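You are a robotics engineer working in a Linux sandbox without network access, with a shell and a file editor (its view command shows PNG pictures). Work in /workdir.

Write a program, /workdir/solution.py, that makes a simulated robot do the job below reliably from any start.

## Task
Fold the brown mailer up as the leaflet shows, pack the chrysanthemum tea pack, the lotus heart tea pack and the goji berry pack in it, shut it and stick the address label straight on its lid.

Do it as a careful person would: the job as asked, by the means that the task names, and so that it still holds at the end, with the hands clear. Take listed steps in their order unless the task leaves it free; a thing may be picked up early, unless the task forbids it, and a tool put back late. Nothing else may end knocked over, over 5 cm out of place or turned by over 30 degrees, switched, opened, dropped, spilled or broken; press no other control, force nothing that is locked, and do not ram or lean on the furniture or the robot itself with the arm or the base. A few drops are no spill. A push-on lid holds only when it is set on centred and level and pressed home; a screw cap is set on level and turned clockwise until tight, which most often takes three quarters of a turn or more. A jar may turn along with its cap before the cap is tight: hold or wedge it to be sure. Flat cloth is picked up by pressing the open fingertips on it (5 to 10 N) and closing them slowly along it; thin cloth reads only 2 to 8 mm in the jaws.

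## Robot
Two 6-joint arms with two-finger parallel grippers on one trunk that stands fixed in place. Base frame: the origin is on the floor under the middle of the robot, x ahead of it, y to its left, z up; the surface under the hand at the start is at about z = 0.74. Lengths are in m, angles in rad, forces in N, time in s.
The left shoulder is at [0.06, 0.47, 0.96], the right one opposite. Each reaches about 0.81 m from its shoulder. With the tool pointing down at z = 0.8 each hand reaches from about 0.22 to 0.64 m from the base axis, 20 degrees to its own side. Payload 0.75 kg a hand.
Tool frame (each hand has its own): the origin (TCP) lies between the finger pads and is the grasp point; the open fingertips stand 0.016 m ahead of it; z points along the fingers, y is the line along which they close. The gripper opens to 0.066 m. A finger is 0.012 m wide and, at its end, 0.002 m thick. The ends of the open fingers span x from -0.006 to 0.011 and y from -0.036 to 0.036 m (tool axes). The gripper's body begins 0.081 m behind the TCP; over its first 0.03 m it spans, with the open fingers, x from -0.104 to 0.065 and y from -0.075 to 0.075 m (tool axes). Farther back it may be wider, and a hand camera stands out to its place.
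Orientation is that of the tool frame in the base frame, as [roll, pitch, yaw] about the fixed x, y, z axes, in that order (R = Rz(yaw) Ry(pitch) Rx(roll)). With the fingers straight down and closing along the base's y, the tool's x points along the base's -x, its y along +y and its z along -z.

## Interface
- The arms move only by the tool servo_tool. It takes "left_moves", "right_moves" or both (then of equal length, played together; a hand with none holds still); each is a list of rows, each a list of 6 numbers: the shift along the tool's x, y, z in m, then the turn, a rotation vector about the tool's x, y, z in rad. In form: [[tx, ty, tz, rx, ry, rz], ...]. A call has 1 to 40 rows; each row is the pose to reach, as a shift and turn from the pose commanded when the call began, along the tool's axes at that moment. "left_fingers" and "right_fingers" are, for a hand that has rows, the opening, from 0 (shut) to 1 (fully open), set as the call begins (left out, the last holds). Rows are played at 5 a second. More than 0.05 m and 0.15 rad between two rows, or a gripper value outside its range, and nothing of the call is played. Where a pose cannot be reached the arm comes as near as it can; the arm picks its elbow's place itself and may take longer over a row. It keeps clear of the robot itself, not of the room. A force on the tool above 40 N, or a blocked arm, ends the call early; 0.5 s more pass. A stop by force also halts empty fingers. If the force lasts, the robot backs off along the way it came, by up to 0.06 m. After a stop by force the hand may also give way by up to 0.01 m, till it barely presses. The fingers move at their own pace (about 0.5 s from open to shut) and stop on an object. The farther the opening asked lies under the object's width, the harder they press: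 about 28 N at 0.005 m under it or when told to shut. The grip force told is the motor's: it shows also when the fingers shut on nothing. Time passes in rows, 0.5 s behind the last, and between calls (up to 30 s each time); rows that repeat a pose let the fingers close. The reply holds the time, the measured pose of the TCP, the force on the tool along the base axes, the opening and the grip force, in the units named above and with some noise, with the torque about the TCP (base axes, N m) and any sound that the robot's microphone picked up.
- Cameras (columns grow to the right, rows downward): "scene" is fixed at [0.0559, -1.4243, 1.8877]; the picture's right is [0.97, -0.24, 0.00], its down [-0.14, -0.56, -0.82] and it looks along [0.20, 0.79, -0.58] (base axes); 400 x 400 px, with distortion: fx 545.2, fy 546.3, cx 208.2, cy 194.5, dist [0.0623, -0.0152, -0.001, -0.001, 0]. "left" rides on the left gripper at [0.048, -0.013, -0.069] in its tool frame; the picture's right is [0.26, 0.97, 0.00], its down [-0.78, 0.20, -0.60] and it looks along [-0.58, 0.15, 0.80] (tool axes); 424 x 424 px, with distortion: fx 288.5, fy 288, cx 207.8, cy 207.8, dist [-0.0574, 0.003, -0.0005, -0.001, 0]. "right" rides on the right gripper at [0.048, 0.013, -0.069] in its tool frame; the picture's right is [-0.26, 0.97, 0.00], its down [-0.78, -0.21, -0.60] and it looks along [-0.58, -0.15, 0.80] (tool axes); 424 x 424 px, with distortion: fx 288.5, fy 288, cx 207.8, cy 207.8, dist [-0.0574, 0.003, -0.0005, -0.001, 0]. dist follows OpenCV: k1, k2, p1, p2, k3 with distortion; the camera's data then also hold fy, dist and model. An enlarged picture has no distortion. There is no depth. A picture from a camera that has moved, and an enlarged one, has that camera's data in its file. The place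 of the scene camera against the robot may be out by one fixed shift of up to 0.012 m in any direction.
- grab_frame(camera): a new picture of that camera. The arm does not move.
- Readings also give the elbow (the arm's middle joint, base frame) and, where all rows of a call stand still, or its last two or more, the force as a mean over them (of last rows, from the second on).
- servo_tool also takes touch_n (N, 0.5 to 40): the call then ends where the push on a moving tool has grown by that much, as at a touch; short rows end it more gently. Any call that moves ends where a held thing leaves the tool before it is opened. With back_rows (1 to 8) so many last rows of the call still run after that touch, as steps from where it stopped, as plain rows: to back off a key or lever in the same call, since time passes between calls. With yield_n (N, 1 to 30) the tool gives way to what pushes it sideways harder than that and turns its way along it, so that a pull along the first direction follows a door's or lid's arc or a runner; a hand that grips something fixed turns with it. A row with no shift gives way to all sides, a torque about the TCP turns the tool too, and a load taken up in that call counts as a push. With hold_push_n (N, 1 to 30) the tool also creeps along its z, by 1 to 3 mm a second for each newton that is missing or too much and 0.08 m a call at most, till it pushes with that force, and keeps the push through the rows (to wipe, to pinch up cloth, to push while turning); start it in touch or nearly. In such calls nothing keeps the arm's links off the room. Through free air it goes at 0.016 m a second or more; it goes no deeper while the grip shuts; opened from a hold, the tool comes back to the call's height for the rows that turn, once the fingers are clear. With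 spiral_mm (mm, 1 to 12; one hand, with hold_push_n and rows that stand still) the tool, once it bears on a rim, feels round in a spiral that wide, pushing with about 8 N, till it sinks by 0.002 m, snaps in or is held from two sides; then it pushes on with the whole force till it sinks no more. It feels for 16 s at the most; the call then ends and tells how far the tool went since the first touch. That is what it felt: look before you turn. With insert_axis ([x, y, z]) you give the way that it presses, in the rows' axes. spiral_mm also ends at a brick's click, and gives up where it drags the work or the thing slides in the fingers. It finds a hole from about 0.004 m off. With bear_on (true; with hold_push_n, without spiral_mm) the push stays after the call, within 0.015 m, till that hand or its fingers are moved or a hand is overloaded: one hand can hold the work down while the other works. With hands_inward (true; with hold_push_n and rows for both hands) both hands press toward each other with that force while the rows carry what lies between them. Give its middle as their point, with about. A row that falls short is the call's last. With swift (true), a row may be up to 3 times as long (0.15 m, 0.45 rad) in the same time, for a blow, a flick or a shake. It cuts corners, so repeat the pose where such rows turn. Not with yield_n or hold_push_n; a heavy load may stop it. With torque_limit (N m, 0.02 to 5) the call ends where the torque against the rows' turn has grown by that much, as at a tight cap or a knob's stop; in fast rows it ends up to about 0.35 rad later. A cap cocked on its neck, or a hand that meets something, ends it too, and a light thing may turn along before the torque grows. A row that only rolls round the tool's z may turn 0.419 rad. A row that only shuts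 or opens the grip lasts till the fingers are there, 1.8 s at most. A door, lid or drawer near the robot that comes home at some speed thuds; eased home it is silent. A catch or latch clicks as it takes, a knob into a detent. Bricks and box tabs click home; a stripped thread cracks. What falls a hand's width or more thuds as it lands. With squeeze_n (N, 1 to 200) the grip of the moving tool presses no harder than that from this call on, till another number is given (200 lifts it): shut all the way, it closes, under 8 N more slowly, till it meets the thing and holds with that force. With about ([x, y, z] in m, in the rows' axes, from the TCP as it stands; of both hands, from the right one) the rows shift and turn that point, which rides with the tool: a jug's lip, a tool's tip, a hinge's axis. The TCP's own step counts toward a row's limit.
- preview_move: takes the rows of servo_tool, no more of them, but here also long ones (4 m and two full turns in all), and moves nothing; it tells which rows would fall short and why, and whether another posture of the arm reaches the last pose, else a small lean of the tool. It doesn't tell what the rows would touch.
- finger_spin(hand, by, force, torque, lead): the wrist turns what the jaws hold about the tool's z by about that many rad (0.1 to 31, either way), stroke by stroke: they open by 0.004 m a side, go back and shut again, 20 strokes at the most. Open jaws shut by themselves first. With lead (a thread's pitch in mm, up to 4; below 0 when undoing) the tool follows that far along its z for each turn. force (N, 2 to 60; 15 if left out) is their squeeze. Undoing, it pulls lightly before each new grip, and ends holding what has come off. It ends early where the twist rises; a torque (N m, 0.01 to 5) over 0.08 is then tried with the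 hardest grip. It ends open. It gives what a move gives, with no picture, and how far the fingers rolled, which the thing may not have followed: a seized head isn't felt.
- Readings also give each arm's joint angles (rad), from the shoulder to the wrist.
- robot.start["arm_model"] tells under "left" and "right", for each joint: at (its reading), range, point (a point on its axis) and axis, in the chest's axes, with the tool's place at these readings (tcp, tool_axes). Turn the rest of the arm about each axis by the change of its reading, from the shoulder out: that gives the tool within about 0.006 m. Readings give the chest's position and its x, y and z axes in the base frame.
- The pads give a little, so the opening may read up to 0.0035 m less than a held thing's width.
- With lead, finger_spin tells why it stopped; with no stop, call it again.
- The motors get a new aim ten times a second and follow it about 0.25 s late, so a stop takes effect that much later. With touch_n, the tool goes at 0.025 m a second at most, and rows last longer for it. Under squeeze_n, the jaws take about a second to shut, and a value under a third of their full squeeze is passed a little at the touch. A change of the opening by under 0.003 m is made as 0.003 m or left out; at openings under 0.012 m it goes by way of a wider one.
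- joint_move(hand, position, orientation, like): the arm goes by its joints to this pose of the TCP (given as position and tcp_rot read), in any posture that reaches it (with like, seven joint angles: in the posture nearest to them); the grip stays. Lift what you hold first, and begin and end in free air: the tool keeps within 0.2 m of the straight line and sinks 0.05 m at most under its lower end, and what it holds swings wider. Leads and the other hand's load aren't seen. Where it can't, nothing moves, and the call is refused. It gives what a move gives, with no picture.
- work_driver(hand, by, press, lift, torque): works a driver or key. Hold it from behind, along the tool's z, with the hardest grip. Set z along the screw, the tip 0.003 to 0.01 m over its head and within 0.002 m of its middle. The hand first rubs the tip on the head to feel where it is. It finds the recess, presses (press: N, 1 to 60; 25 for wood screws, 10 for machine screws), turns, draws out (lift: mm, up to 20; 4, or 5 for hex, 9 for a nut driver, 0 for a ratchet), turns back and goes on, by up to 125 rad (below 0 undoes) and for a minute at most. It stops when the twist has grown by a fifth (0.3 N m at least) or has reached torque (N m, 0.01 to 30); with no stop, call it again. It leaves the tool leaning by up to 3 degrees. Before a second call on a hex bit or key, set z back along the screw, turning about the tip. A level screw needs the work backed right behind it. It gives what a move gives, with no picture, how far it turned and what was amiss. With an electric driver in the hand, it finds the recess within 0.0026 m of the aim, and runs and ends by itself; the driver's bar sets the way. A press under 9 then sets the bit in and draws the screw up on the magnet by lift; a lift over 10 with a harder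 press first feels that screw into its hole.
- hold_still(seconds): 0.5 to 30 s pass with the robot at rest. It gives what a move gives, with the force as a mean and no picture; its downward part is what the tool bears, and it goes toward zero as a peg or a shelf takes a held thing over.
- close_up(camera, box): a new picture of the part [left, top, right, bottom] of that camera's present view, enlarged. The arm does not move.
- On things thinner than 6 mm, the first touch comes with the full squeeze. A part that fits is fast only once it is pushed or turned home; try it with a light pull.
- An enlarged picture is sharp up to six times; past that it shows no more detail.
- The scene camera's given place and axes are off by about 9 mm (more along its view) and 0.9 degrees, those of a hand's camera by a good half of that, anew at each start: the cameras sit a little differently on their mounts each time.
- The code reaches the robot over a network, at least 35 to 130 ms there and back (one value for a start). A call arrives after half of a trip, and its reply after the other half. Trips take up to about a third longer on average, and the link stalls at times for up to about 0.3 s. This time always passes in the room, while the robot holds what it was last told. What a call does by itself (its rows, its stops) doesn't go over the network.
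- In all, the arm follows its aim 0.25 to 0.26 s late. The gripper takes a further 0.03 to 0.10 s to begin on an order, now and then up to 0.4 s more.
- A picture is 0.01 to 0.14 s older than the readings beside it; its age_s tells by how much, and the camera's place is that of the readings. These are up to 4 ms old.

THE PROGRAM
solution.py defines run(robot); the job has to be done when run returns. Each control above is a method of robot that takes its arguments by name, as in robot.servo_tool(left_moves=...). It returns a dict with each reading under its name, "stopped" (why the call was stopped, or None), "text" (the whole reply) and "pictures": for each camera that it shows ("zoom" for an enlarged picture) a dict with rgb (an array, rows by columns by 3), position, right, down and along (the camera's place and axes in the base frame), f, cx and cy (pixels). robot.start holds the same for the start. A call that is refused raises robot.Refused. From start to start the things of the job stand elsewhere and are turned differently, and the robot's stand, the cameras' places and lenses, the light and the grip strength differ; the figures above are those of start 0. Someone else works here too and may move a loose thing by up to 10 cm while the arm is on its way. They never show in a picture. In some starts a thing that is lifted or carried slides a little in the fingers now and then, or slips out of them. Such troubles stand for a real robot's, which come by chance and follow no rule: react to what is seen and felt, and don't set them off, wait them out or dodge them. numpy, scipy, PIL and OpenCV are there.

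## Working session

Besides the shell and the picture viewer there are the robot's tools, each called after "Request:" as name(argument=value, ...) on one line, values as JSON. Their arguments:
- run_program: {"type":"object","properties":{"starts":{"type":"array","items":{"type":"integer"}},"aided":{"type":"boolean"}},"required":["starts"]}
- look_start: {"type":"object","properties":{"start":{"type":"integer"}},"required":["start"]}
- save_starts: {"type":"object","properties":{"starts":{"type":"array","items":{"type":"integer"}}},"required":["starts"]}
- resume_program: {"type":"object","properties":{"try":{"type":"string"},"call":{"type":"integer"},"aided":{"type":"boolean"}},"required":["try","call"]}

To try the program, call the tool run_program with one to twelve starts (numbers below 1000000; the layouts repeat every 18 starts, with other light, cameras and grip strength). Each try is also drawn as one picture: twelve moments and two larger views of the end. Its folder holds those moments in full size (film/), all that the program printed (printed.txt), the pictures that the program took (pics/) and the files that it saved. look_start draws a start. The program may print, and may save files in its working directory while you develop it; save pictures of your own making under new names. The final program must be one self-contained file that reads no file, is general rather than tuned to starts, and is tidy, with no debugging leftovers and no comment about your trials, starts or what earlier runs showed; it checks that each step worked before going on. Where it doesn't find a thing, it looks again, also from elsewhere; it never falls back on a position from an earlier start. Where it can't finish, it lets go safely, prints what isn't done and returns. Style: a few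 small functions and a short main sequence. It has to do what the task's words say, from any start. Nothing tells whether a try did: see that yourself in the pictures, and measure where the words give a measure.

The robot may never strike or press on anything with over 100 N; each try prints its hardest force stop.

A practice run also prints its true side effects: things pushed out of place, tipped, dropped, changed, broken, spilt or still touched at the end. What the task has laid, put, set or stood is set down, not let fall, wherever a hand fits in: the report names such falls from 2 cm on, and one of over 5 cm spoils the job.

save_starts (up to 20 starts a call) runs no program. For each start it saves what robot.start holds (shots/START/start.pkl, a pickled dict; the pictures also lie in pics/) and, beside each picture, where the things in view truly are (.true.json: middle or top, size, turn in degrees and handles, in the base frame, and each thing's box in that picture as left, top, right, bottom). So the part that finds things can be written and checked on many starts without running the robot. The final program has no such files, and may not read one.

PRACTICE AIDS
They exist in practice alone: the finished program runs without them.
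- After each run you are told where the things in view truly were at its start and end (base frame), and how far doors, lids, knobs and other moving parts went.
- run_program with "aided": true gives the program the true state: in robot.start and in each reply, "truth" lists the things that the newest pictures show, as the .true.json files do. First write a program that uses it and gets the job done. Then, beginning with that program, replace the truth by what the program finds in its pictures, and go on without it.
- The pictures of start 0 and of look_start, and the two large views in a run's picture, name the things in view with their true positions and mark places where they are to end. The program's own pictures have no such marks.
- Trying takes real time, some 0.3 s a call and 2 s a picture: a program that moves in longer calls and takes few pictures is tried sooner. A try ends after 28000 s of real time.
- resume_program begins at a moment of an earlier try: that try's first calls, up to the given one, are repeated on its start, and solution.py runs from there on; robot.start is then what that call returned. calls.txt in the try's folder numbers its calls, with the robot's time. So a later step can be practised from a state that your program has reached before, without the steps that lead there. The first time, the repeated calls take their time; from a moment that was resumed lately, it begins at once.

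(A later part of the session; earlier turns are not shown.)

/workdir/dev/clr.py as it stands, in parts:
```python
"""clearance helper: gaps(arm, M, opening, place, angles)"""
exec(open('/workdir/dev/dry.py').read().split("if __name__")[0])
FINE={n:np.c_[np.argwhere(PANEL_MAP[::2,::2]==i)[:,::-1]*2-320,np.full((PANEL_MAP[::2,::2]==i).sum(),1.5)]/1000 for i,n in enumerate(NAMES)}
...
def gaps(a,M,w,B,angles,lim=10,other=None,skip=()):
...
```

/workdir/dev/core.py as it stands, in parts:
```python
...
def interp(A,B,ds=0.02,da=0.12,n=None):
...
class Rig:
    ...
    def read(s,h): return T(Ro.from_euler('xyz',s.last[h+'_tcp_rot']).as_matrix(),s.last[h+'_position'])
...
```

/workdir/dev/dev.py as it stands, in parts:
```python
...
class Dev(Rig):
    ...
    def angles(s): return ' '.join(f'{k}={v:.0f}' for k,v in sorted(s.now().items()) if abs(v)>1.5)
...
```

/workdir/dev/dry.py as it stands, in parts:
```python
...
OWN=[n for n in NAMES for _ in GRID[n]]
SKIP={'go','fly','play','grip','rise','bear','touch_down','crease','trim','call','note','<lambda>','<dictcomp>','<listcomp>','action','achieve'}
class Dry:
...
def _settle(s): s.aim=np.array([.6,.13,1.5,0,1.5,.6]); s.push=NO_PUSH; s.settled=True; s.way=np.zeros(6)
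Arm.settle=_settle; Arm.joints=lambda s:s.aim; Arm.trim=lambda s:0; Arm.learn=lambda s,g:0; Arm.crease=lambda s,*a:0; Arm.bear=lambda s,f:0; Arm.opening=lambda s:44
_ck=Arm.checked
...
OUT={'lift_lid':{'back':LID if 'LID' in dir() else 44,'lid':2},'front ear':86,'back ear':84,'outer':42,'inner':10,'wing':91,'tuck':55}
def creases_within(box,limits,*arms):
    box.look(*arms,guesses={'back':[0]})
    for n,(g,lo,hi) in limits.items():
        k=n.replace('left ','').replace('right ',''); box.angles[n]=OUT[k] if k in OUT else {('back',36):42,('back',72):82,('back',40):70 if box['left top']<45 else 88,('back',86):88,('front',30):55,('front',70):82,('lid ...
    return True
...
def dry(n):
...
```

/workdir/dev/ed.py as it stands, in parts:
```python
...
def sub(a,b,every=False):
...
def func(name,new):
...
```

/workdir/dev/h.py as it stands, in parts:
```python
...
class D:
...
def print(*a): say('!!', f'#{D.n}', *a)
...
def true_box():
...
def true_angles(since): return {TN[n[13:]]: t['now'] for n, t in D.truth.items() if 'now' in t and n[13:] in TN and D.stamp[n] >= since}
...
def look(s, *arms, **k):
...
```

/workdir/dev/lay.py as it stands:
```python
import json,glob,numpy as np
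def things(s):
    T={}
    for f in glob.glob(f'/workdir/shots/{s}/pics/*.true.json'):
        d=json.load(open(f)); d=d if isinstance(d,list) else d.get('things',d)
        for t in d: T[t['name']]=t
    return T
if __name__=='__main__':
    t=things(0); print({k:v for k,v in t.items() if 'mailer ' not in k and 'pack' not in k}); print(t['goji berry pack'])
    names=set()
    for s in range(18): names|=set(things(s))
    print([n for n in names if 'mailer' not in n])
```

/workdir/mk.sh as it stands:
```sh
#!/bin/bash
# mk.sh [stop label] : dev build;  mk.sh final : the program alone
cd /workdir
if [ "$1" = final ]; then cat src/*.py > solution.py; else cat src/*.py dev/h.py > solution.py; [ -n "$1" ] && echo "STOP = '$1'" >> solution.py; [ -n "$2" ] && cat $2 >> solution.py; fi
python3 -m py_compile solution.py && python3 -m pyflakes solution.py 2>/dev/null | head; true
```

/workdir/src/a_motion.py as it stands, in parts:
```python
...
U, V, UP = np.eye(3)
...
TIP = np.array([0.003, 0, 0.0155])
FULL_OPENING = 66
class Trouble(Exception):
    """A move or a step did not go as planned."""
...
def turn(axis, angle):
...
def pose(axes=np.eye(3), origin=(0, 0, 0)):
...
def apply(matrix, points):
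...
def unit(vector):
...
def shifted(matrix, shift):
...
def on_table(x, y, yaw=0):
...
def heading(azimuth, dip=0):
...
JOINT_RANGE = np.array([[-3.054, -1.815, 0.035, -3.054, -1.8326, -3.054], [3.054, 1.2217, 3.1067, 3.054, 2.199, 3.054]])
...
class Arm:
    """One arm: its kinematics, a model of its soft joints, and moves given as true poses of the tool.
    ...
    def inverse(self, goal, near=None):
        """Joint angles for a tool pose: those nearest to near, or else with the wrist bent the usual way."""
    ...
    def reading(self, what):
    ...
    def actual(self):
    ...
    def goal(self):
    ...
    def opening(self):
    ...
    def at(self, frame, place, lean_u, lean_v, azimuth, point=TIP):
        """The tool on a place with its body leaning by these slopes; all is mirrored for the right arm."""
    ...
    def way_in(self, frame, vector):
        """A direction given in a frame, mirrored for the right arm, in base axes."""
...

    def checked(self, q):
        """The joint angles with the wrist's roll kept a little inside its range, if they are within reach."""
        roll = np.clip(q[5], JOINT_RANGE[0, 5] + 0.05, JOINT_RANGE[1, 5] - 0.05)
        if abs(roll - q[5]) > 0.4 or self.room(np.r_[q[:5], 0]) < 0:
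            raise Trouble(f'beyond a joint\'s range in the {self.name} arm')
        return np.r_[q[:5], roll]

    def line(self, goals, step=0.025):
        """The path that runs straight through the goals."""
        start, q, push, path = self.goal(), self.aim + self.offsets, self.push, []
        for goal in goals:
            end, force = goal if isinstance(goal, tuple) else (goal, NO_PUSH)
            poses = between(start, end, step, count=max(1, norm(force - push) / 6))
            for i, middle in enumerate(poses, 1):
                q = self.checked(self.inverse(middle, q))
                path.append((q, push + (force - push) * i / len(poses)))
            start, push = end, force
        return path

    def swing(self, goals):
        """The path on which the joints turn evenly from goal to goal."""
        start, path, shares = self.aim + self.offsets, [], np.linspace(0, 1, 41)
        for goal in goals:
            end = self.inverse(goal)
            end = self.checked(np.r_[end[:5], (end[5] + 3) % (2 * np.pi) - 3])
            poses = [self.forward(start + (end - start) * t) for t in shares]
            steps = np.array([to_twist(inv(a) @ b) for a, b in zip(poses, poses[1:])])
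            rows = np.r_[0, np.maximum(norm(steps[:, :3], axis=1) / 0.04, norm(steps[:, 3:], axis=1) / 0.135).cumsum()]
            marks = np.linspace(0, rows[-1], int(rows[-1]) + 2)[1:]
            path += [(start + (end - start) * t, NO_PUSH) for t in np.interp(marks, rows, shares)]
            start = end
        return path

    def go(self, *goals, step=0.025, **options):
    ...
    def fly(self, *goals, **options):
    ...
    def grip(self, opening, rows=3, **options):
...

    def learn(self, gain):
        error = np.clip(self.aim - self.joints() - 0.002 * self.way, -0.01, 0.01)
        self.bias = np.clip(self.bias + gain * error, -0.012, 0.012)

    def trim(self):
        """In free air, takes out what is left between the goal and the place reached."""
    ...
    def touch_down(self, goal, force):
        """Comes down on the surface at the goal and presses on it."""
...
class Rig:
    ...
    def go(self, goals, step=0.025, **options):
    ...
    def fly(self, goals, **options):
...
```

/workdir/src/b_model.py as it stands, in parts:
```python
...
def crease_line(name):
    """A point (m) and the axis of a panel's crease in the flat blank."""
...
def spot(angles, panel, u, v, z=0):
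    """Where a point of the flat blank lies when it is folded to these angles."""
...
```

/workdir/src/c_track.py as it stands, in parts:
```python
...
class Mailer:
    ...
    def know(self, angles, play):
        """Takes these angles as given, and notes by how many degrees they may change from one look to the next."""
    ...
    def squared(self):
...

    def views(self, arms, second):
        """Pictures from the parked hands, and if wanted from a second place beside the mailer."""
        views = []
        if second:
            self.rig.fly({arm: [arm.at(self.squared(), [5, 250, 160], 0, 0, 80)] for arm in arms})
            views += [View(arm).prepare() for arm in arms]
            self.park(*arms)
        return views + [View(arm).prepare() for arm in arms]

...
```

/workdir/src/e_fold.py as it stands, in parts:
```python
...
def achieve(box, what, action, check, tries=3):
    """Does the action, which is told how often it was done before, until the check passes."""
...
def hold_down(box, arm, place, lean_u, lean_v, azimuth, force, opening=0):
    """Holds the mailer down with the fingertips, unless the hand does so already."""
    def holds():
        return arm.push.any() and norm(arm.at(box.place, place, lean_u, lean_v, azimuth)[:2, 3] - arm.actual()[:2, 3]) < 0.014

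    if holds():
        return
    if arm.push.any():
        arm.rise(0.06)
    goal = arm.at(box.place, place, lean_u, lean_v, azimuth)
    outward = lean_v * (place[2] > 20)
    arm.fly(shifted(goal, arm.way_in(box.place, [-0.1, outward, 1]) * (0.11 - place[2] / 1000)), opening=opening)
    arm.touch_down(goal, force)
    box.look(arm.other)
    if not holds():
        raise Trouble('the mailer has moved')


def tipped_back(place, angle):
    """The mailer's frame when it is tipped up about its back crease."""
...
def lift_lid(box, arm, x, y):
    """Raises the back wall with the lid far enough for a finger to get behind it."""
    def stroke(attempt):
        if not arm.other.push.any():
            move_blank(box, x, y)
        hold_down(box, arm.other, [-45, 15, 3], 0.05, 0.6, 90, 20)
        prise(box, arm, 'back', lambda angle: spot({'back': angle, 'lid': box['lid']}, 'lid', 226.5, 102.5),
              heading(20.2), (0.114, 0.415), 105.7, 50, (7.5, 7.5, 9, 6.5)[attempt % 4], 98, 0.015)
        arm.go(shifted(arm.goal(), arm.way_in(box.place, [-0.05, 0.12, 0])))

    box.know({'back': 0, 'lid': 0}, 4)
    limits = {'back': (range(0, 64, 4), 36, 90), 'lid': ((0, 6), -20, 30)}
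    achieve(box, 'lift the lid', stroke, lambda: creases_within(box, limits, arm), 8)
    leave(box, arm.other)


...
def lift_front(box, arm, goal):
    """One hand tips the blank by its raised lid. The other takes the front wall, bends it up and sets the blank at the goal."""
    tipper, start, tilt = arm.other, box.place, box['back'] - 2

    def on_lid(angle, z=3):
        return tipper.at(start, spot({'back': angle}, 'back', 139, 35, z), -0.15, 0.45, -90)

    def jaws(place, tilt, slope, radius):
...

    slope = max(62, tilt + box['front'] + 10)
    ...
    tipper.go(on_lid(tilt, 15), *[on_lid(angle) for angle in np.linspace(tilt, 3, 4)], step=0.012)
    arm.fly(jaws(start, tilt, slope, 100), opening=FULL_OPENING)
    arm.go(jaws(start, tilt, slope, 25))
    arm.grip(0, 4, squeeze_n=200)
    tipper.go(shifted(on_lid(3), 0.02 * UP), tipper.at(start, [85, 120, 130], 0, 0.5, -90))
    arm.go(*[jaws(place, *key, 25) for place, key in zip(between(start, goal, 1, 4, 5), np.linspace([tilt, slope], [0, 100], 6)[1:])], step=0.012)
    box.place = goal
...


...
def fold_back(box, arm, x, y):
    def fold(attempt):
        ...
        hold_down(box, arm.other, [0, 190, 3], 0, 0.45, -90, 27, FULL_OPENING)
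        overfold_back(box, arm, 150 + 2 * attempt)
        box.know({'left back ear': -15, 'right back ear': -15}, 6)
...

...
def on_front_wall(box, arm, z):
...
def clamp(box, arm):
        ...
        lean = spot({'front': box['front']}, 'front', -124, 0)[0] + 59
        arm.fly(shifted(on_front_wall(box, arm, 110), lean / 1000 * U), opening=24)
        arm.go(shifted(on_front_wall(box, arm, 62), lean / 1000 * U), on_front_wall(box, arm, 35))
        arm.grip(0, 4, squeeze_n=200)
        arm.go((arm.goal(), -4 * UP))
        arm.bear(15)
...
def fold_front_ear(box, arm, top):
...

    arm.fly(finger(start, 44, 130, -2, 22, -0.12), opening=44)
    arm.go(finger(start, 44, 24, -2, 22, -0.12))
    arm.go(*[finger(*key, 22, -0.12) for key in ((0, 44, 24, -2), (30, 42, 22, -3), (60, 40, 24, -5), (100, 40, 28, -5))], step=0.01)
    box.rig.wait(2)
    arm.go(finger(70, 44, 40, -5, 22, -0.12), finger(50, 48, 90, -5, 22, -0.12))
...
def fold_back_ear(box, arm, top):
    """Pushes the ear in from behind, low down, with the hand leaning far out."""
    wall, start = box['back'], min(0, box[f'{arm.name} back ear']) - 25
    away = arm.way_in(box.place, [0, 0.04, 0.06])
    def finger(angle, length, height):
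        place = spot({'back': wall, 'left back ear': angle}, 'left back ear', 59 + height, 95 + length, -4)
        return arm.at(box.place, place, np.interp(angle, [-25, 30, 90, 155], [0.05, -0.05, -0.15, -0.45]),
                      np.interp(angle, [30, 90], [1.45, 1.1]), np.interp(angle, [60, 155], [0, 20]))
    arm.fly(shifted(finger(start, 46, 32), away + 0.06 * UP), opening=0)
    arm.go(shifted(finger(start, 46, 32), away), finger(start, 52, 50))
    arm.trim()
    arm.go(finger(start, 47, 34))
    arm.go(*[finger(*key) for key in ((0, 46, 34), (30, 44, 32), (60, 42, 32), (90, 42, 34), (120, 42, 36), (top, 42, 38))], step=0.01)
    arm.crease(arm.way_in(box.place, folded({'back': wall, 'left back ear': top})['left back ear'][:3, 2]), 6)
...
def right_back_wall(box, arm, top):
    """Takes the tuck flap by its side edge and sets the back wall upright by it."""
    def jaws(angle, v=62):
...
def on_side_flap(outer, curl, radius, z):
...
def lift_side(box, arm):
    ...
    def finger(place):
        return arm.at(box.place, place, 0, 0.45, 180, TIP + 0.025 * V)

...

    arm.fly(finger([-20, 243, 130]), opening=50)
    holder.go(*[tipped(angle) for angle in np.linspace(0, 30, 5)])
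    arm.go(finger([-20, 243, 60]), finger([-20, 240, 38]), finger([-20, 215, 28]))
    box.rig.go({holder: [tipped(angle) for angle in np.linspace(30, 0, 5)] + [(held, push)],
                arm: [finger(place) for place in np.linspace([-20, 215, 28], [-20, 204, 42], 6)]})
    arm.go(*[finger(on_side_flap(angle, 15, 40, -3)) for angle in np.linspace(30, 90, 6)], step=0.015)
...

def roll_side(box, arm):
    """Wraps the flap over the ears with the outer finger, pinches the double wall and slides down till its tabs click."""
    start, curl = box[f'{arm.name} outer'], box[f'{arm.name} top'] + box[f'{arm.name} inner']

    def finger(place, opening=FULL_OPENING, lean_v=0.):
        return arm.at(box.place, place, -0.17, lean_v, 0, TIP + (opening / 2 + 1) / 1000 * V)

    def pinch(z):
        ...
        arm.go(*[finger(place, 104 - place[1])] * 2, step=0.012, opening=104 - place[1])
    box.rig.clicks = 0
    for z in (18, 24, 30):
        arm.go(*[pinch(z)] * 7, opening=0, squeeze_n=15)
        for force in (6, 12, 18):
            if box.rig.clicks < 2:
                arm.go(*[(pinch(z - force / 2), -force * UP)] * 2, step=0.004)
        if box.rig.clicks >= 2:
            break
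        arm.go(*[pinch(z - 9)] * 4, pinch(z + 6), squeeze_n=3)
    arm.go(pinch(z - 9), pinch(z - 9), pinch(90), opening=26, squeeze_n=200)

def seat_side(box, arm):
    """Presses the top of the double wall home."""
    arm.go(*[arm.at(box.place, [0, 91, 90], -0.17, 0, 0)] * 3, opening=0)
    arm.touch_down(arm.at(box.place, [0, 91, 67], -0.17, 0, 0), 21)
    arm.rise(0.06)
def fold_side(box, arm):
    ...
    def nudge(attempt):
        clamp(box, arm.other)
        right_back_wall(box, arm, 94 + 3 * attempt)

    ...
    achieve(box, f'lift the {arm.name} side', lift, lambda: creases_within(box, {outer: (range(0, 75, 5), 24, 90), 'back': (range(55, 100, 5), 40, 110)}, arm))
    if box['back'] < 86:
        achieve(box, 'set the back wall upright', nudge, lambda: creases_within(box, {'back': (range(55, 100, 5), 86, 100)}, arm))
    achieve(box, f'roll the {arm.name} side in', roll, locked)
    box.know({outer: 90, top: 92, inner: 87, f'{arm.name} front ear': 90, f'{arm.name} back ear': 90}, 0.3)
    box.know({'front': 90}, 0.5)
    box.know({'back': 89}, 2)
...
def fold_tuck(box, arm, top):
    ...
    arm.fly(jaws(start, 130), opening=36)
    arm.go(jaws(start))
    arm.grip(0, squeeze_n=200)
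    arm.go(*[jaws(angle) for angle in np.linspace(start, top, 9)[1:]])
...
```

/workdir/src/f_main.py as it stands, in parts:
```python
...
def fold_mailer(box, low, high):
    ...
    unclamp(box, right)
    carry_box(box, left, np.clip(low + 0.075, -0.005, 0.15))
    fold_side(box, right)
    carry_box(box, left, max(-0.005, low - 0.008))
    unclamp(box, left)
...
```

```bash
cd /workdir/dev && cat > t.py <<'E'
exec(open('clr.py').read())
B=on_table(.33,-.03)
def finger(wall,angle,length,height,lv,lu):
    place = spot({'back': wall, 'left back ear': angle}, 'left back ear', 59 + height, 95 + length, -4)
    return L.at(B, place, np.interp(angle, [-25, 30, 90, 155], lu), np.interp(angle, *lv), np.interp(angle, [60, 155], [0, 20]))
for name,keys,lv,lu in (('old',[(-42,47,34),(-20,46,34),(0,46,34),(15,45,33),(30,44,32),(45,43,32),(60,42,32),(90,42,34),(120,42,36),(158,42,38)],([30,90],[1.45,1.1]),[0.05,-0.05,-0.15,-0.45]),
  ('new',[(-30,50,32),(-15,48,32),(0,47,32),(15,46,32),(30,45,30),(45,43,30),(60,42,30),(90,42,32),(120,42,36),(158,42,38)],([30,90],[1.55,1.1]),[0.0,-0.15,-0.25,-0.45])):
  print(name)
  for wall in (80,88):
    for k in keys:
        an={'front':88,'left front ear':90,'back':wall,'left back ear':k[0]}
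        print(' ',wall,k,gaps(L,finger(wall,*k,lv,lu),0,B,an,22,skip=('base','left back ear','front')))
E
python3 t.py
```

```text
old
  80 (-42, 47, 34) rail-LW:14
  80 (-20, 46, 34) rail-LW:22
  80 (0, 46, 34) 
  80 (15, 45, 33) 
  80 (30, 44, 32) 
  80 (45, 43, 32) 
  80 (60, 42, 32) 
  80 (90, 42, 34) f+-LFE:20
  80 (120, 42, 36) f--LFE:12 cam-LW:16
  80 (158, 42, 38) f+-back:12 f+-lid:16 f--LFE:10 cam-LW:6
  88 (-42, 47, 34) rail-LW:15
  88 (-20, 46, 34) 
  88 (0, 46, 34) 
  88 (15, 45, 33) f+-LO:22
  88 (30, 44, 32) f+-LO:21
  88 (45, 43, 32) rail-LW:15 f+-LO:21
  88 (60, 42, 32) rail-LW:19 f+-LO:21
  88 (90, 42, 34) f+-LFE:14
  88 (120, 42, 36) rail-lid:22 f--LFE:6 cam-LW:18
  88 (158, 42, 38) f+-back:12 rail-lid:10 f--LFE:5 cam-LW:5
new
  80 (-30, 50, 32) 
  80 (-15, 48, 32) 
  80 (0, 47, 32) f+-LO:21
  80 (15, 46, 32) f+-LO:22
  80 (30, 45, 30) f+-LO:22
  80 (45, 43, 30) 
  80 (60, 42, 30) rail-LI:20
  80 (90, 42, 32) f+-LFE:18
  80 (120, 42, 36) f--LFE:11 cam-LW:16
  80 (158, 42, 38) f+-back:12 f+-lid:16 f--LFE:10 cam-LW:6
  88 (-30, 50, 32) 
  88 (-15, 48, 32) 
  88 (0, 47, 32) f+-LO:21
  88 (15, 46, 32) f+-LO:21
  88 (30, 45, 30) f+-LO:20
  88 (45, 43, 30) rail-LW:18 f+-LO:20 rail-LI:21
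  88 (60, 42, 30) f+-LO:20 rail-LI:17
  88 (90, 42, 32) f+-LFE:13 f+-LO:21
  88 (120, 42, 36) f--LFE:5 cam-LW:19
  88 (158, 42, 38) f+-back:12 rail-lid:10 f--LFE:5 cam-LW:5
```

```bash
cd /workdir && f(){ awk -v a=$2 -v b=$3 '$1>=a && $1<=b' runs/067_start$1/trace.txt | grep -vE "park|views" | sed -E 's/roll_side<roll//; s/touch_down<seat_side/seat/; s/bear<touch_down/bear/' | cut -c1-130; echo; }; f 1 322 345; f 5 333 354; f 15 249 290; f 15 388 414
```

```text
322  l[-4 77 55] F[-3 6 3] w56 box[-1 -1 1] LT=92 LI=15
323  l[-5 77 36] F[ 2 -3 4] w52 box[-1 -1 1] LT=95 LI=33
324  l[-4 83 20] F[ 0 -3 3] w39 box[-1 -1 1] LT=98 LI=53
325  l[-8 90 21] F[ 1 -8 -1] w23 box[-3 1 2] LT=92 LI=72
326  l[-7 91 20] F[-3 -2 16] w22 box[-3 1 2] LT=89 LI=76
327  l[-7 91 20] F[-2 0 21] w22 box[-3 1 2]
328  l[-6 90 18] F[-2 -2 25] w22 box[-3 1 2]
329  l[-10 93 22] F[-1 -3 -4] w24 box[-5 3 3] LT=86 LI=80
330  l[-8 95 24] F[ 2 0 -1] w15 box[-4 2 2] LT=73 LI=99 stopped in row 1 (left hand): the held thing left the tool; the commanded 
332 roll_side l[-4 96 25] F[-1 2 -4] w8 box[-2 -0 1] tilt1 LT=70 LI=110
333  l[-3 96 24] F[-5 9 15] w9 box[-2 -0 1] LT=72 LI=108
334  l[-3 96 22] F[-4 6 18] w9 box[-2 -0 1] LT=80 LI=100 click, click
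335  l[-5 96 87] F[-1 1 -3] w26 box[-2 1 2]
336 seat_side<roll l[ 0 91 90] F[-4 6 0] w0 box[-3 1 2]
337 seat l[ 2 90 80] F[ 1 -1 2] w0 box[-3 1 2]
338 seat l[ 1 92 65] F[ 1 -2 4] w0 box[-4 2 2]
339 bear l[ 1 92 64] F[ 4 -6 14] w0 box[-4 2 2]
340 bear l[ 1 91 63] F[ 4 -8 15] w0 box[-4 2 2] LT=82 LI=98
341 bear l[ 1 92 63] F[ 4 -6 17] w0 box[-4 2 2] LT=84
342 bear l[ 0 92 62] F[ 6 -10 17] w0 box[-4 2 2] LT=88 LI=92
343 bear l[ 0 92 62] F[ 3 -5 20] w0 box[-4 3 2] LT=90 LI=90
344 rise<seat_side l[ 0 91 126] F[-1 0 -4] w0 box[-5 4 3] LI=88

333  l[-8 90 20] F[ 0 -5 0] w22 box[-2 3 1] LT=90 LI=74
334  l[-8 90 20] F[-3 0 16] w20 box[-2 2 1] LT=85 LI=81
335  l[-8 90 20] F[-6 3 24] w20 box[-2 2 1]
336  l[-7 90 18] F[-4 1 26] w21 box[-2 2 1]
337  l[-8 93 24] F[0 0 1] w19 box[-3 4 2] LT=82 LI=85 stopped in row 7 (left hand): the held thing left the tool; the commanded po
339 roll_side l[-7 93 24] F[ 0 -4 -5] w19 box[-3 3 2]
340  l[-4 94 26] F[-1 1 -4] w13 box[-1 2 1] tilt1 LT=71 LI=103
341  l[-3 94 24] F[-3 4 16] w10 box[-1 1 0] LT=69 LI=110
342  l[-3 94 23] F[-2 3 19] w10 box[-1 1 0]
343  l[-3 95 17] F[ 0 0 20] w9 box[-1 1 0] LT=81 LI=99 click, click
344  l[-4 94 90] F[ 0 1 -3] w26 box[-1 2 1]
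345 seat_side<roll l[-1 91 90] F[-3 6 -1] w0 box[-1 2 1]
346 seat l[ 1 91 79] F[ 2 -1 2] w0 box[-1 2 1]
347 seat l[ 0 91 68] F[0 0 8] w0 box[-1 2 1]
348 bear l[ 0 92 67] F[ 2 -3 15] w0 box[-1 2 1] LT=90 LI=90
349 bear l[ 0 92 67] F[ 1 -2 16] w0 box[-1 2 1] LT=92 LI=88
350 bear l[ 0 92 66] F[ 1 -1 18] w0 box[-1 2 1] LT=94 LI=86
351 bear l[ 0 92 66] F[ 3 -4 24] w0 box[-1 2 1]
352 bear l[ 0 92 66] F[ 3 -3 22] w0 box[-1 2 1]
353 rise<seat_side l[ 0 91 129] F[ 0 1 -3] w0 box[-2 3 1]

249  l[-3 76 55] F[-2 5 2] w56 box[0 -1 -0] LT=91
250  l[-5 77 36] F[ 1 -2 4] w52 box[0 -1 1] LT=96 LI=31
251  l[-5 82 20] F[ 0 -3 4] w38 box[0 -1 -0] LBE=90 LT=99 LI=50
252  l[-8 90 19] F[-1 -4 0] w23 box[-2 1 2] LT=93 LI=70
253  l[-8 90 19] F[-3 -2 14] w22 box[-2 1 2] LI=72
254  l[-8 90 19] F[-6 1 28] w22 box[-2 1 2]
255  l[-8 90 18] F[-6 2 31] w22 box[-2 1 2]
256  l[-8 92 25] F[-2 2 -1] w20 box[-3 2 2] LT=87 LI=79 stopped in row 7 (left hand): the held thing left the tool; the commanded 
258 roll_side l[-6 92 25] F[-1 -4 0] w20 box[-3 2 2]
259  l[-5 92 26] F[ 2 -4 0] w18 box[-1 1 1] tilt1 LT=82 LI=86
260  l[-4 92 25] F[-1 0 10] w18 box[-2 1 1]
261  l[-4 92 24] F[-2 4 22] w18 box[-2 0 1] LT=80 LI=89
262  l[-4 92 24] F[-3 4 29] w18 box[-2 0 1]
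263  l[-8 94 30] F[-1 1 -1] w19 box[-3 3 2] tilt2 stopped in row 7 (left hand): the held thing left the tool; the commanded pose i
265 roll_side l[-7 94 28] F[-1 -1 -5] w18 box[-3 2 2] tilt1
266  l[-3 94 30] F[ 0 2 -3] w14 box[-1 1 1] tilt2 LT=72 LI=101
267  l[-3 94 27] F[-2 6 8] w12 box[-1 0 1] front=90 LT=69 LI=107
268  l[-3 95 26] F[ 0 2 20] w10 box[-1 0 1] LI=109
269  l[-2 95 26] F[-2 5 22] w10 box[-1 0 1]
270  l[-6 96 31] F[ 1 -1 -7] w11 box[0 2 2] tilt3 front=91
271  l[-5 93 92] F[ 0 0 -2] w26 box[-2 3 2] tilt1 front=90 LBE=85 LO=52 LT=52 LI=62
272 seat_side<roll l[-1 89 90] F[-4 3 0] w0 box[-2 3 2] tilt1
273 seat l[-1 90 80] F[ 0 -1 2] w0 box[-2 3 2] tilt1
274 seat l[-1 89 70] F[-1 1 11] w0 box[-2 2 3] LT=53 LI=63
275 bear l[-1 90 70] F[-2 -1 14] w0 box[-2 2 3] LT=50 LI=67
276 bear l[-1 90 69] F[-1 -1 17] w0 box[-2 2 3]
277 bear l[-1 90 69] F[ 0 1 18] w0 box[-2 2 3]
278 rise<seat_side l[ 0 90 130] F[-1 0 -4] w0 box[-2 2 2] LBE=82 LO=50 LI=64
284  l[ -7 108 127] F[-3 4 1] w20 box[-0 -1 -0]
285  l[ -5 104 66] F[-5 1 17] w20 box[-0 -1 -0] LBE=90 LO=52 LT=52 LI=66
286  l[ 2 51 67] F[-10 18 31] w21 box[4 -6 -2] back=91 LBE=162 LO=90 LT=70 LI=32
287  l[ 2 51 67] F[-3 3 6] w20 box[4 -6 -2] stopped in row 1 (left hand): the force on the tool passed its limit at 47 N (the read
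289 back_off<achieve l[ 1 48 68] F[-2 -1 7] w30 box[4 -5 -1]
290 back_off<achieve l[-11 64 111] F[ 4 -5 -2] w30 box[3 -4 -1] LBE=93 LT=67 LI=50

388  r[ 0 -82 27] F[1 1 3] w39 box[-1 2 1] RBE=89 RT=97 RI=50
389  r[ -4 -88 25] F[3 9 0] w22 box[-3 0 -0] RT=93 RI=70
390  r[ -5 -88 25] F[ 0 3 12] w21 box[-3 0 -0]
391  r[ -5 -88 25] F[-2 1 24] w21 box[-3 0 -0]
392  r[ -4 -88 24] F[-6 -4 27] w21 box[-3 0 -0]
393  r[ -7 -90 25] F[-1 2 -5] w23 box[-4 -2 -1] RI=74
394  r[ -6 -91 27] F[-1 -2 0] w20 box[-4 -1 -1] RT=87 RI=79 stopped in row 1 (right hand): the held thing left the tool; the comma
396 roll_side r[ -7 -92 26] F[2 2 0] w18 box[-4 -2 -1] RT=83 RI=85
397  r[ -7 -92 26] F[-1 -1 18] w18 box[-4 -2 -1]
398  r[ -7 -91 26] F[-2 -1 26] w18 box[-4 -2 -1] RT=79 RI=89
399  r[ -7 -91 25] F[-2 -3 30] w18 box[-4 -2 -1]
400  r[-13 -95 19] F[ 0 3 -6] w20 box[-7 -5 -3] RI=92
401  r[-10 -98 21] F[ 1 -1 -5] w9 box[-5 -4 -2] tilt1 RT=70 RI=110
402  r[-11 -98 19] F[-2 -6 7] w9 box[-6 -3 -2]
403  r[-11 -97 18] F[-2 -4 16] w9 box[-6 -3 -2]
404  r[-10 -97 16] F[ 0 -1 24] w9 box[-6 -3 -2] RT=81 RI=100 click, click
405  r[ -8 -96 82] F[ 0 -1 -4] w26 box[-6 -3 -2]
406 seat_side<roll r[ -6 -91 84] F[-2 -6 0] w0 box[-6 -3 -2]
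407 seat r[ -6 -90 75] F[0 1 2] w0 box[-5 -3 -2]
408 seat r[ -5 -90 64] F[0 1 8] w0 box[-5 -3 -2]
409 bear r[ -6 -90 62] F[ 0 1 14] w0 box[-5 -3 -2]
410 bear r[ -6 -90 61] F[ 0 4 16] w0 box[-5 -3 -2] RT=84 RI=96
411 bear r[ -6 -90 61] F[ 1 6 18] w0 box[-5 -3 -2] RT=88 RI=92
412 bear r[ -6 -90 60] F[ 2 5 20] w0 box[-6 -3 -2] RT=91 RI=90
413 rise<seat_side r[ -5 -89 121] F[ 0 -1 -2] w0 box[-6 -4 -2]
```

```bash
cd /workdir && f(){ awk -v a=$2 -v b=$3 '$1>=a && $1<=b' runs/067_start$1/trace.txt | grep -vE "park|views" | sed -E 's/lift_front<lift//' | cut -c1-150; echo; }; f 6 99 137; f 9 114 128;  f 9 170 186
```

```text
99  l[112 35 131] F[-4 3 0] w0 box[-3 0 0]
100  l[138 35 8] F[-5 4 2] w0 box[14 0 0] tilt42
101  r[-68 -26 178] F[-1 -7 -1] w66 box[14 0 0] tilt42
102  r[-33 -24 114] F[0 3 3] w66 box[39 4 2] tilt32 back=34
103 grip<lift_front r[-31 -25 112] F[0 0 2] w0 box[43 4 2] tilt35
104  l[ 87 117 129] F[ 5 -3 -2] w0 box[43 4 2] tilt35
105  r[-35 -27 27] F[-5 -9 1] w0 box[32 4 2] tilt5
107  r[-61 -23 30] F[ 2 8 -1] w0 box[13 5 2]
108 touch_down<lift_front l[31 20 16] F[-3 4 2] w0 box[13 5 2]
109 touch_down<lift_front l[31 19 5] F[-5 2 7] w0 box[13 5 2]
110 bear<touch_down l[31 19 4] F[-2 5 18] w0 box[13 5 2]
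111 bear<touch_down l[31 19 4] F[-1 2 24] w0 box[13 5 2]
112 bear<touch_down l[31 19 4] F[ 0 3 25] w0 box[13 4 2]
113 grip<lift_front r[-61 -24 31] F[ 2 5 -2] w66 box[13 4 2]
114 rise<lift_front r[-62 -24 99] F[-1 -2 -2] w66 box[13 4 2]
120 rise<leave l[ 17 11 103] F[-2 1 -4] w0 box[-0 -1 0]
122  l[118 35 124] F[-6 3 0] w0 box[-0 -1 0]
123  l[138 35 8] F[-6 2 3] w0 box[13 -1 0] tilt37
124  r[-78 -26 167] F[-2 -8 0] w66 box[13 -1 0] tilt37
125  r[-42 -26 101] F[-1 -5 2] w66 box[10 -1 0] tilt32 back=34
126 grip<lift_front r[-42 -25 99] F[-1 -2 0] w0 box[12 -1 0] tilt35
127  l[ 86 118 129] F[ 5 -2 -2] w0 box[12 -1 0] tilt35
128  r[-68 -30 28] F[-5 -8 1] w0 box[-0 -1 0]
130  r[-61 -24 30] F[ 3 8 -3] w0 box[12 5 2]
131 touch_down<lift_front l[30 21 15] F[-4 4 2] w0 box[12 5 2]
132 touch_down<lift_front l[30 20 4] F[-4 5 11] w0 box[13 5 2]
133 bear<touch_down l[30 20 4] F[-5 6 19] w0 box[13 4 2]
134 bear<touch_down l[30 20 4] F[-3 2 21] w0 box[13 4 2]
135 bear<touch_down l[31 20 4] F[-2 3 27] w0 box[13 4 2]
136 grip<lift_front r[-62 -25 32] F[ 3 7 -1] w66 box[13 4 2]
137 rise<lift_front r[-63 -24 99] F[ 0 -2 -3] w66 box[13 4 2]

114  l[117 34 125] F[-4 3 1] w0 box[-0 -2 1]
115  l[138 35 7] F[-4 2 2] w0 box[17 -1 1] tilt43
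116  r[-78 -24 170] F[ 0 -7 -1] w66 box[17 -1 1] tilt43
117  r[-41 -26 103] F[0 1 3] w66 box[17 -1 1] tilt43
118 grip<lift_front r[-40 -26 102] F[-2 -2 4] w2 box[19 -2 -0] tilt42 front=15
119  l[ 85 119 130] F[ 4 -2 -2] w0 box[19 -2 -0] tilt42
120  r[-39 -25 32] F[-5 -8 3] w2 box[17 1 2] tilt3 front=95
122  r[-60 -24 31] F[3 8 0] w2 box[2 0 0] tilt2 front=82
123 touch_down<lift_front l[29 19 16] F[-3 2 3] w0 box[2 0 0] tilt3
124 touch_down<lift_front l[29 18 6] F[-6 3 12] w0 box[3 0 0] tilt2
125 bear<touch_down l[30 18 6] F[-4 2 17] w0 box[3 -1 0] tilt2
126 bear<touch_down l[29 18 5] F[-2 0 23] w0 box[3 -1 0] tilt2
127 bear<touch_down l[30 17 5] F[-1 -2 30] w0 box[3 -1 0] tilt2
128 bear<touch_down l[29 17 5] F[-1 -1 27] w0 box[3 -1 0] tilt2

170 slide<achieve l[ -2 171 3] F[ 7 -1 4] w0 r[ -2 -173 3] F[ 2 -1 1] w0 box[4 -1 0]
171 slide<achieve l[ -2 171 3] F[ 5 -1 4] w0 r[ -2 -173 3] F[4 2 2] w0 box[4 -1 0]
172 slide<achieve l[ 1 170 108] F[ 0 1 -4] w0 r[ 0 -170 110] F[ 0 0 -3] w0 box[3 -0 0]
176 hold_down<fold l[-10 190 111] F[-3 1 1] w66 box[-1 -1 0]
177 touch_down<hold_down l[ 1 189 17] F[-4 1 2] w66 box[-1 -1 0]
178 touch_down<hold_down l[ 2 190 5] F[-4 -1 5] w66 box[-1 -1 0]
179 bear<touch_down l[ 2 190 4] F[-1 3 16] w66 box[-1 -1 0]
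180 bear<touch_down l[ 2 190 4] F[-3 2 20] w66 box[-1 -1 0]
181 bear<touch_down l[ 2 190 4] F[-1 1 25] w66 box[-1 -1 0]
184 overfold_back<fold r[ 196 -121 147] F[-8 -6 -1] w0 box[-1 -1 0]
185 overfold_back<fold r[197 -91 93] F[11 7 0] w0 box[-1 -1 0]
186 back_off<achieve l[ 2 190 5] F[ 1 1 -1] w66 box[-1 -1 0]
```

```bash
cd /workdir/dev && cat ed.py && cat > e1.py <<'E'
from ed import *
sub('''    def checked(self, q):''','''    def reaching(self, goal, near=None):
        """Joint angles for a pose. If it lies too far out, the tool leans toward the shoulder about its tip."""
        tip = apply(goal, TIP)
        axis = unit(np.cross(goal[:3, 2], tip - self.shoulder))
        for lean in np.arange(0, 0.3, 0.01):
            axes = turn(axis, lean) @ goal[:3, :3]
            with contextlib.suppress(Trouble):
                q = self.inverse(pose(axes, tip - axes @ TIP), near)
                if q[1] - self.offsets[1] < JOINT_RANGE[1, 1] - 0.05 and q[2] > 0.3:
                    return q
        raise Trouble(f'out of the {self.name} arm\\'s reach')

    def checked(self, q):''')
sub('q = self.checked(self.inverse(middle, q))','q = self.checked(self.reaching(middle, q))')
sub('''            end = self.inverse(goal)
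''','''            end = self.reaching(goal)
''')
sub('''    def learn(self, gain):''','''    def take_card(self):
        self.grip(0, 4, squeeze_n=200)
        if not 0.9 < self.opening() < 5:
            raise Trouble('the jaws did not shut on the card')

    def learn(self, gain):''')
sub('''    arm.fly(jaws(start, tilt, slope, 100), opening=FULL_OPENING)
    arm.go(jaws(start, tilt, slope, 25))
    arm.grip(0, 4, squeeze_n=200)
''','''    before = shifted(jaws(start, tilt, slope, 25), 0.055 * (tipped_back(start, tilt + box['front'])[:3, :3] @ -U))
    arm.fly(before @ pose(origin=-0.03 * UP), before, opening=FULL_OPENING)
    arm.go(before, jaws(start, tilt, slope, 25))
    arm.take_card()
''')
sub('''    box.know({'back': 0, 'lid': 0}, 4)
    limits = {'back': (range(0, 64, 4), 36, 90), 'lid': ((0, 6), -20, 30)}
    achieve(box, 'lift the lid', stroke, lambda: creases_within(box, limits, arm), 8)
''','''    box.know({'back': 0}, 4)
    achieve(box, 'lift the lid', stroke, lambda: creases_within(box, {'back': (range(0, 64, 4), 36, 90)}, arm), 16)
''')
sub('''        arm.go(shifted(arm.goal(), arm.way_in(box.place, [-0.05, 0.12, 0])))
''','''        arm.go(shifted(arm.goal(), arm.way_in(box.place, [-0.05, 0.12, 0])))
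        box.know({'lid': 0}, 1)
''')
sub("150 + 2 * attempt)","147 + 3 * attempt)")
sub('''opening=24)
        arm.go(shifted(on_front_wall(box, arm, 62), lean / 1000 * U), on_front_wall(box, arm, 35))
        arm.grip(0, 4, squeeze_n=200)
''','''opening=44)
        arm.go(shifted(on_front_wall(box, arm, 62), lean / 1000 * U), on_front_wall(box, arm, 35))
        arm.take_card()
''')
sub("min(0, box[f'{arm.name} back ear']) - 25","min(-5, box[f'{arm.name} back ear']) - 16")
sub("np.interp(angle, [-25, 30, 90, 155], [0.05, -0.05, -0.15, -0.45])","np.interp(angle, [-25, 30, 90, 155], [0, -0.1, -0.2, -0.45])")
sub('''finger(start, 52, 50))
    arm.trim()
    arm.go(finger(start, 47, 34))
    arm.go(*[finger(*key) for key in ((0, 46, 34), (30, 44, 32), (60, 42, 32), (90, 42, 34),''','''finger(start, 56, 44))
    arm.trim()
    arm.go(finger(start, 49, 28))
    arm.go(*[finger(*key) for key in ((0, 47, 28), (30, 45, 28), (60, 42, 28), (90, 42, 32),''')
sub("right_back_wall(box, arm, 94 + 3 * attempt)","right_back_wall(box, arm, 98 + 3 * attempt)")
sub("if box['back'] < 86:","if box['back'] < 87:")
sub("(range(55, 100, 5), 86, 100)","(range(55, 100, 5), 87, 100)")
sub("arm.at(box.place, place, 0, 0.45, 180, TIP + 0.025 * V)","arm.at(box.place, place, 0, 0.55, 180, TIP + 0.033 * V)")
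sub('''    arm.fly(finger([-20, 243, 130]), opening=50)''','''    arm.fly(finger([-24, 246, 130]), opening=FULL_OPENING)''')
sub('''    arm.go(finger([-20, 243, 60]), finger([-20, 240, 38]), finger([-20, 215, 28]))
''','''    arm.go(finger([-24, 246, 50]), finger([-24, 244, 28]))
    arm.go(finger([-24, 220, 28]))
''')
sub("np.linspace([-20, 215, 28], [-20, 204, 42], 6)","np.linspace([-24, 220, 28], [-20, 203, 42], 6)")
func('roll_side','''def wrap_side(box, arm):
    """Wraps the flap over the ears with the inner finger, so that the double wall ends up between the jaws."""
    start, curl = box[f'{arm.name} outer'], box[f'{arm.name} top'] + box[f'{arm.name} inner']

    def finger(place, opening=FULL_OPENING, lean_v=0.):
        return arm.at(box.place, place, -0.17, lean_v, 0, TIP + (opening / 2 + 1) / 1000 * V)

    if curl < 50:
        edge = on_side_flap(start, curl, 63, 0)
        arm.fly(finger(edge + [0, 18, 50], 20, 0.15), opening=20)
        arm.go(finger(edge + [0, 18, -24], 20, 0.15))
        arm.go(*[finger(on_side_flap(angle, curl, 63, 0) + [0, 6, -22], 20, 0.15) for angle in np.linspace(start, 80, 4)], step=0.012)
        arm.go(finger(on_side_flap(90, curl, 63, 0) + [0, 6, -22], lean_v=0.15))
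        arm.grip(FULL_OPENING, 2)
        keys = [(90, 30, 43, -8), (90, 60, 43, -5), (90, 90, 43, -1)]
    else:
        arm.fly(finger(on_side_flap(start, curl, 45, -1) + 60 * UP, lean_v=0.1), opening=FULL_OPENING)
        keys = [(start, curl, 45, -8), *np.linspace((start, curl, 45, -1), (90, 110, 47, -1), 4)]
    arm.go(*[finger(on_side_flap(*key), lean_v=0.1) for key in keys], step=0.012)
    for angle, radius in ((115, 48), (135, 54), (155, 58)):
        place = on_side_flap(90, angle, radius, -1)
        arm.go(*[finger(place, 104 - place[1])] * 2, step=0.012, opening=104 - place[1])


def latch_side(box, arm):
    """Pinches the double wall, rising until its tabs slip over the floor, then slides down till they click home."""
    def pinch(z):
        return arm.at(box.place, [-5, 95, z], -0.17, 0, 0)

    for squeeze in (16, 20, 24):
        for z in range(17, 39, 3):
            arm.go(*[pinch(z)] * 5, opening=0, squeeze_n=squeeze)
            if arm.opening() < 10.5:
                break
        for force in range(6, 31, 6):
            if box.rig.clicks < 2 and arm.opening() < 13 and arm.reading('ft_force')[2] < 27:
                arm.go(*[(pinch(z - force / 2), -force * UP)] * 2, step=0.004)
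        if box.rig.clicks >= 2:
            break
        arm.go(*[pinch(17)] * 4, opening=arm.opening() + 3)
    arm.go(pinch(z - 9), pinch(z - 9), pinch(90), opening=26, squeeze_n=200)''')
sub('''    arm.go(*[arm.at(box.place, [0, 91, 90], -0.17, 0, 0)] * 3, opening=0)
    arm.touch_down(arm.at(box.place, [0, 91, 67], -0.17, 0, 0), 21)''','''    arm.fly(arm.at(box.place, [0, 92, 110], -0.17, 0, 0), opening=0)
    arm.touch_down(arm.at(box.place, [0, 92, 67], -0.17, 0, 0), 21)''')
sub('''        roll_side(box, arm)
        seat_side(box, arm)

    def locked():
        box.look(arm, guesses={outer: range(30, 91, 10), top: range(0, 91, 15), inner: range(10, 91, 20)})
        return box[outer] > 82 and box[top] + box[inner] > 165
''','''        box.rig.clicks = 0
        wrap_side(box, arm)
        latch_side(box, arm)

    def locked():
        if box.rig.clicks:
            box.know({top: 82, inner: 98}, 0.3)
            return creases_within(box, {outer: ((50, 70, 90), 80, 100)}, arm)
        box.look(arm, guesses={outer: range(30, 91, 10), top: range(0, 76, 15), inner: range(10, 71, 20)})
''')
sub('''roll, locked)
''','''roll, locked)
    achieve(box, f'press the {arm.name} side home', lambda _: seat_side(box, arm), lambda: box.rig.clicks >= 2)
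''')
sub('''    arm.go(jaws(start))
    arm.grip(0, squeeze_n=200)''','''    arm.go(jaws(start))
    arm.take_card()''')
E
python3 e1.py && cd .. && python3 - <<'E'
import re
s=open('/workdir/dev/dry.py').read()
s=s.replace("Arm.opening=lambda s:44","Arm.opening=lambda s:44; Arm.take_card=lambda s:s.grip(0)")
s=s.replace("box.angles[n]=OUT[k] if k in OUT else","box.angles[n]=90 if lo==80 else OUT[k] if k in OUT else").replace("('back',86):88","('back',87):88")
open('/workdir/dev/dry.py','w').write(s)
E
cd dev && time python3 dry.py
```

```text
import re,glob
def _where(test):
    hit=[f for f in sorted(glob.glob('/workdir/src/*.py')) if test(open(f).read())]; assert len(hit)==1,hit; return hit[0]
def sub(a,b,every=False):
    try: f=_where(lambda s:a in s)
    except AssertionError as e: raise SystemExit(f'sub failed {e}: {a[:70]}')
    s=open(f).read(); assert every or s.count(a)==1,a; open(f,'w').write(s.replace(a,b))
def func(name,new):
    pat=r'^def '+name+r'\(.*?(?=^\n\n\S|\Z)'; f=_where(lambda s:re.search(pat,s,re.S|re.M)); s=open(f).read(); m=re.search(pat,s,re.S|re.M)
    open(f,'w').write(s[:m.start()]+new.strip('\n')+'\n'+s[m.end():] if new else s[:m.start()]+s[m.end()+2:])
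def meth(name,new):
    pat=r'^    def '+name+r'\(self.*?(?=^\n    def |^\n\n\S|\Z)'; f=_where(lambda s:re.search(pat,s,re.S|re.M)); s=open(f).read(); m=re.search(pat,s,re.S|re.M)
    open(f,'w').write(s[:m.start()]+new.strip('\n')+'\n'+s[m.end():])
0:[-112,0]-5 1:[-108,65]-15 2:[-112,30]-15 3:[-75,-25]-0 4:[-40,78]-5 5:[-121,40]-15 6:[64,148]56 7:[-48,113]-5 8:[-65,37]10 9:[99,138]91 10:[63,108]55 11:[-168,-43]-5 12:[-167,-33]-5 13:[-84,-14]-5 14:[-86,5]-15 15:[-14,65]-5 16:[-58,-3]-5 17:[-76,142]-1 rows 2923.5
lift_front hands ALL 14..14
clamp l.BOX D405 tuck 0.5 ALL -1..1
clamp l.BOX D405 tuck 0.8 ALL 2..4
hold_down<fold r.BOX rail tuck 0.2 0:2 1:2 2:2 3:2 5:2 8:2 +5
hold_down<fold r.BOX rail tuck 0.5 0:4 1:4 2:4 3:4 5:4 8:4 +5
hold_down<fold r.BOX D405 tuck 0.5 0:-8 1:-8 2:-8 3:-8 5:-8 8:-8 +5
hold_down<fold r.BOX D405 tuck 0.8 0:-11 1:-11 2:-11 3:-11 5:-11 8:-11 +5
park<ach l.BOX f- tuck 0.0 ALL 6..6
park<ach r.BOX f+ right wing 0.0 ALL -1..0
park<ach r.BOX f+ right wing 0.2 ALL 5..6
take_label r.feeder ALL 4..4
prise r.reach 1:11 4:11 17:11 8:12
push_lid l.reach 1:10 2:10 5:10 14:10
lift_side r.feeder 10:3 9:6 4:7
take_label r.platform 5:0
park<carry hands 6:7 10:7 15:11 9:15
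fold_wing r.label 6:8 9:8 10:8
hold_down<fold r.label 6:3 10:8
hold_down<fold r.feeder 6:-2 10:-2 9:3
close r.feeder 6:6 9:6 10:6
close r.label 6:7
lay_label r.label 6:0 10:2
lay_label r.feeder 10:0 6:8
overfold_back r.reach 9:8
overfold_back r.joint1+ 9:5
fold_front_ear r.platform 9:3
fold_back_ear r.feeder 9:-4 14:8
fold_back_ear l.packs 13:6 12:7
real	1m22.227s
user	2m41.237s
sys	0m0.592s
```

```bash
cd /workdir/dev && cat > e1.py <<'E'
from ed import *
sub('''    def views(self, arms, second):''','''    def fly_in(self, arm, goal, opening):
        """Flies a hand to a pose by way of its parking place, where it has room to turn."""
        parked = arm.at(self.squared(), [-100, 170, 200], 0, 0, 0)
        arm.fly(shifted(goal, apply(parked, TIP) - apply(goal, TIP)), goal, opening=opening)

    def views(self, arms, second):''')
sub("arm.fly(shifted(goal, arm.way_in(box.place, [-0.1, outward, 1]) * (0.11 - place[2] / 1000)), opening=opening)","box.fly_in(arm, shifted(goal, arm.way_in(box.place, [-0.1, outward, 1]) * (0.11 - place[2] / 1000)), opening)")
sub("arm.fly(shifted(on_front_wall(box, arm, 110), lean / 1000 * U), opening=44)","box.fly_in(arm, shifted(on_front_wall(box, arm, 110), lean / 1000 * U), 44)")
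sub("np.clip(low + 0.075, -0.005, 0.15)","np.clip(low + 0.085, -0.005, 0.165)")
sub("max(-0.005, low - 0.008)","max(-0.005, low + 0.004)")
E
python3 e1.py; sed -i "s/'action','achieve'}/'action','achieve','fly_in'}/" dry.py; python3 dry.py
```

```text
0:[-112,0]-5 1:[-108,65]-15 2:[-112,30]-15 3:[-75,-25]-5 4:[-40,78]-5 5:[-121,40]-15 6:[64,148]68 7:[-48,113]-5 8:[-65,37]-5 9:[99,138]103 10:[63,108]67 11:[-168,-43]-5 12:[-167,-33]-5 13:[-84,-14]1 14:[-86,5]-1 15:[-14,65]-5 16:[-58,-3]-5 17:[-76,142]9 rows 2958.5
lift_front hands ALL 14..14
park<ach l.BOX f- tuck 0.0 ALL 5..6
park<ach r.BOX f+ right wing 0.0 ALL -1..0
park<ach r.BOX f+ right wing 0.2 ALL 5..6
take_label r.feeder ALL 4..4
prise r.reach 1:11 4:11 17:11 8:12
push_lid l.reach 1:10 2:10 5:10
take_label r.platform 5:0
fold_front_ear r.platform 9:2 6:3
park<carry hands 6:8 10:8 15:9 9:11
fold_wing r.label 6:8 10:8
hold_down<fold r.feeder 6:0 10:0 9:7
close r.feeder 6:6 10:6
lay_label r.label 6:5
overfold_back r.reach 9:8
overfold_back r.joint1+ 9:5
fold_back_ear r.feeder 9:5
wrap_side r.reach 9:4
wrap_side r.joint1+ 9:6
seat_side r.reach 9:5
park<carry r.reach 9:9
lay_label r.feeder 10:2
fold_back_ear l.packs 13:6 12:7
```

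```bash
cd /workdir && cat > dev/x1.py <<'E'

def trial(box, arm, force=7.5, step=0.015, drift=0, down=2, slow=False, inbias=0, top=11.):
    edge = lambda angle: spot({'back': angle}, 'lid', 226.5, 102.5); out = heading(20.2); lean = (0.114, 0.415); azimuth = 105.7; opening = 50
    along = np.cross(UP, out); point = np.array([0.008, opening / 2000, TIP[2]]); rim = edge(0)
    finger = lambda place: arm.at(box.place, place, *lean, azimuth, point)
    load = lambda angle: arm.way_in(box.place @ pose(turn(crease_line('back')[1], radians(angle))), 2 * UP - force * out)
    where = lambda: apply(inv(box.place) @ arm.actual(), point * [1, arm.side, 1]) * 1000 * [1, arm.side, 1]
    inward = arm.way_in(box.place, -out)
    arm.go(finger(rim + 10 * out + 30 * UP), finger(rim + 7 * out + 8 * UP)); arm.trim()
    arm.go(finger(rim + 5 * out), (finger(rim + 5 * out), -down * UP), (finger(rim), -down * UP), (finger(rim), force * inward - down * UP), step=0.003)
    p0 = where() - rim
    goal = lambda a: (finger(edge(a) + along * drift * a / 12 - out * inbias * a / 12), load(a))
    if slow: arm.go(*[goal(a) for a in (0.3, 0.6, 1, 1.5, 2.2, 3)], *[goal(a) for a in np.linspace(3, top, 3)[1:]], step=step)
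    else: arm.go(goal(top), step=step)
    p1 = where() - edge(top); T = true_angles(D.n); b = true_box()
    r = f"{T.get('back', -9):.0f}+{T.get('lid', -9):.0f}({p0 @ out:.0f},{p0 @ along:.0f},{p0[2]:.0f}>{p1 @ out:.0f},{p1 @ along:.0f},{p1[2]:.0f})"
    arm.go(finger(edge(top) + 8 * UP), finger(edge(top) + 12 * out + 8 * UP))
    return r.replace('-0', '0'), T.get('back', 0)
_prise = prise
def prise(box, arm, *a):
    if not hasattr(D, 'tried'):
        D.tried = 1
        arm.fly(arm.at(box.place, [230, 190, 100], 0.114, 0.415, 105.7), opening=50)
        V_ = dict(base={}, slow=dict(slow=True), allslow=dict(slow=True, step=0.004), dp=dict(drift=6), dm=dict(drift=-6), f10=dict(force=10.5), f5=dict(force=5), down=dict(down=6), inb=dict(inbias=5))
        R = {k: [] for k in V_}
        for _ in range(2):
            for k, v in V_.items(): R[k].append(trial(box, arm, **v)[0])
            box.look(arm); arm.fly(arm.at(box.place, [230, 190, 100], 0.114, 0.415, 105.7), opening=50)
        open('exp.txt', 'w').write('\n'.join(k + ' ' + ' '.join(v) for k, v in R.items()) + '\n')
        box.look(arm, guesses={'back': range(0, 30, 4)})
    return _prise(box, arm, *a)
E
./mk.sh "" dev/x1.py
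```

```text
(no output)
```

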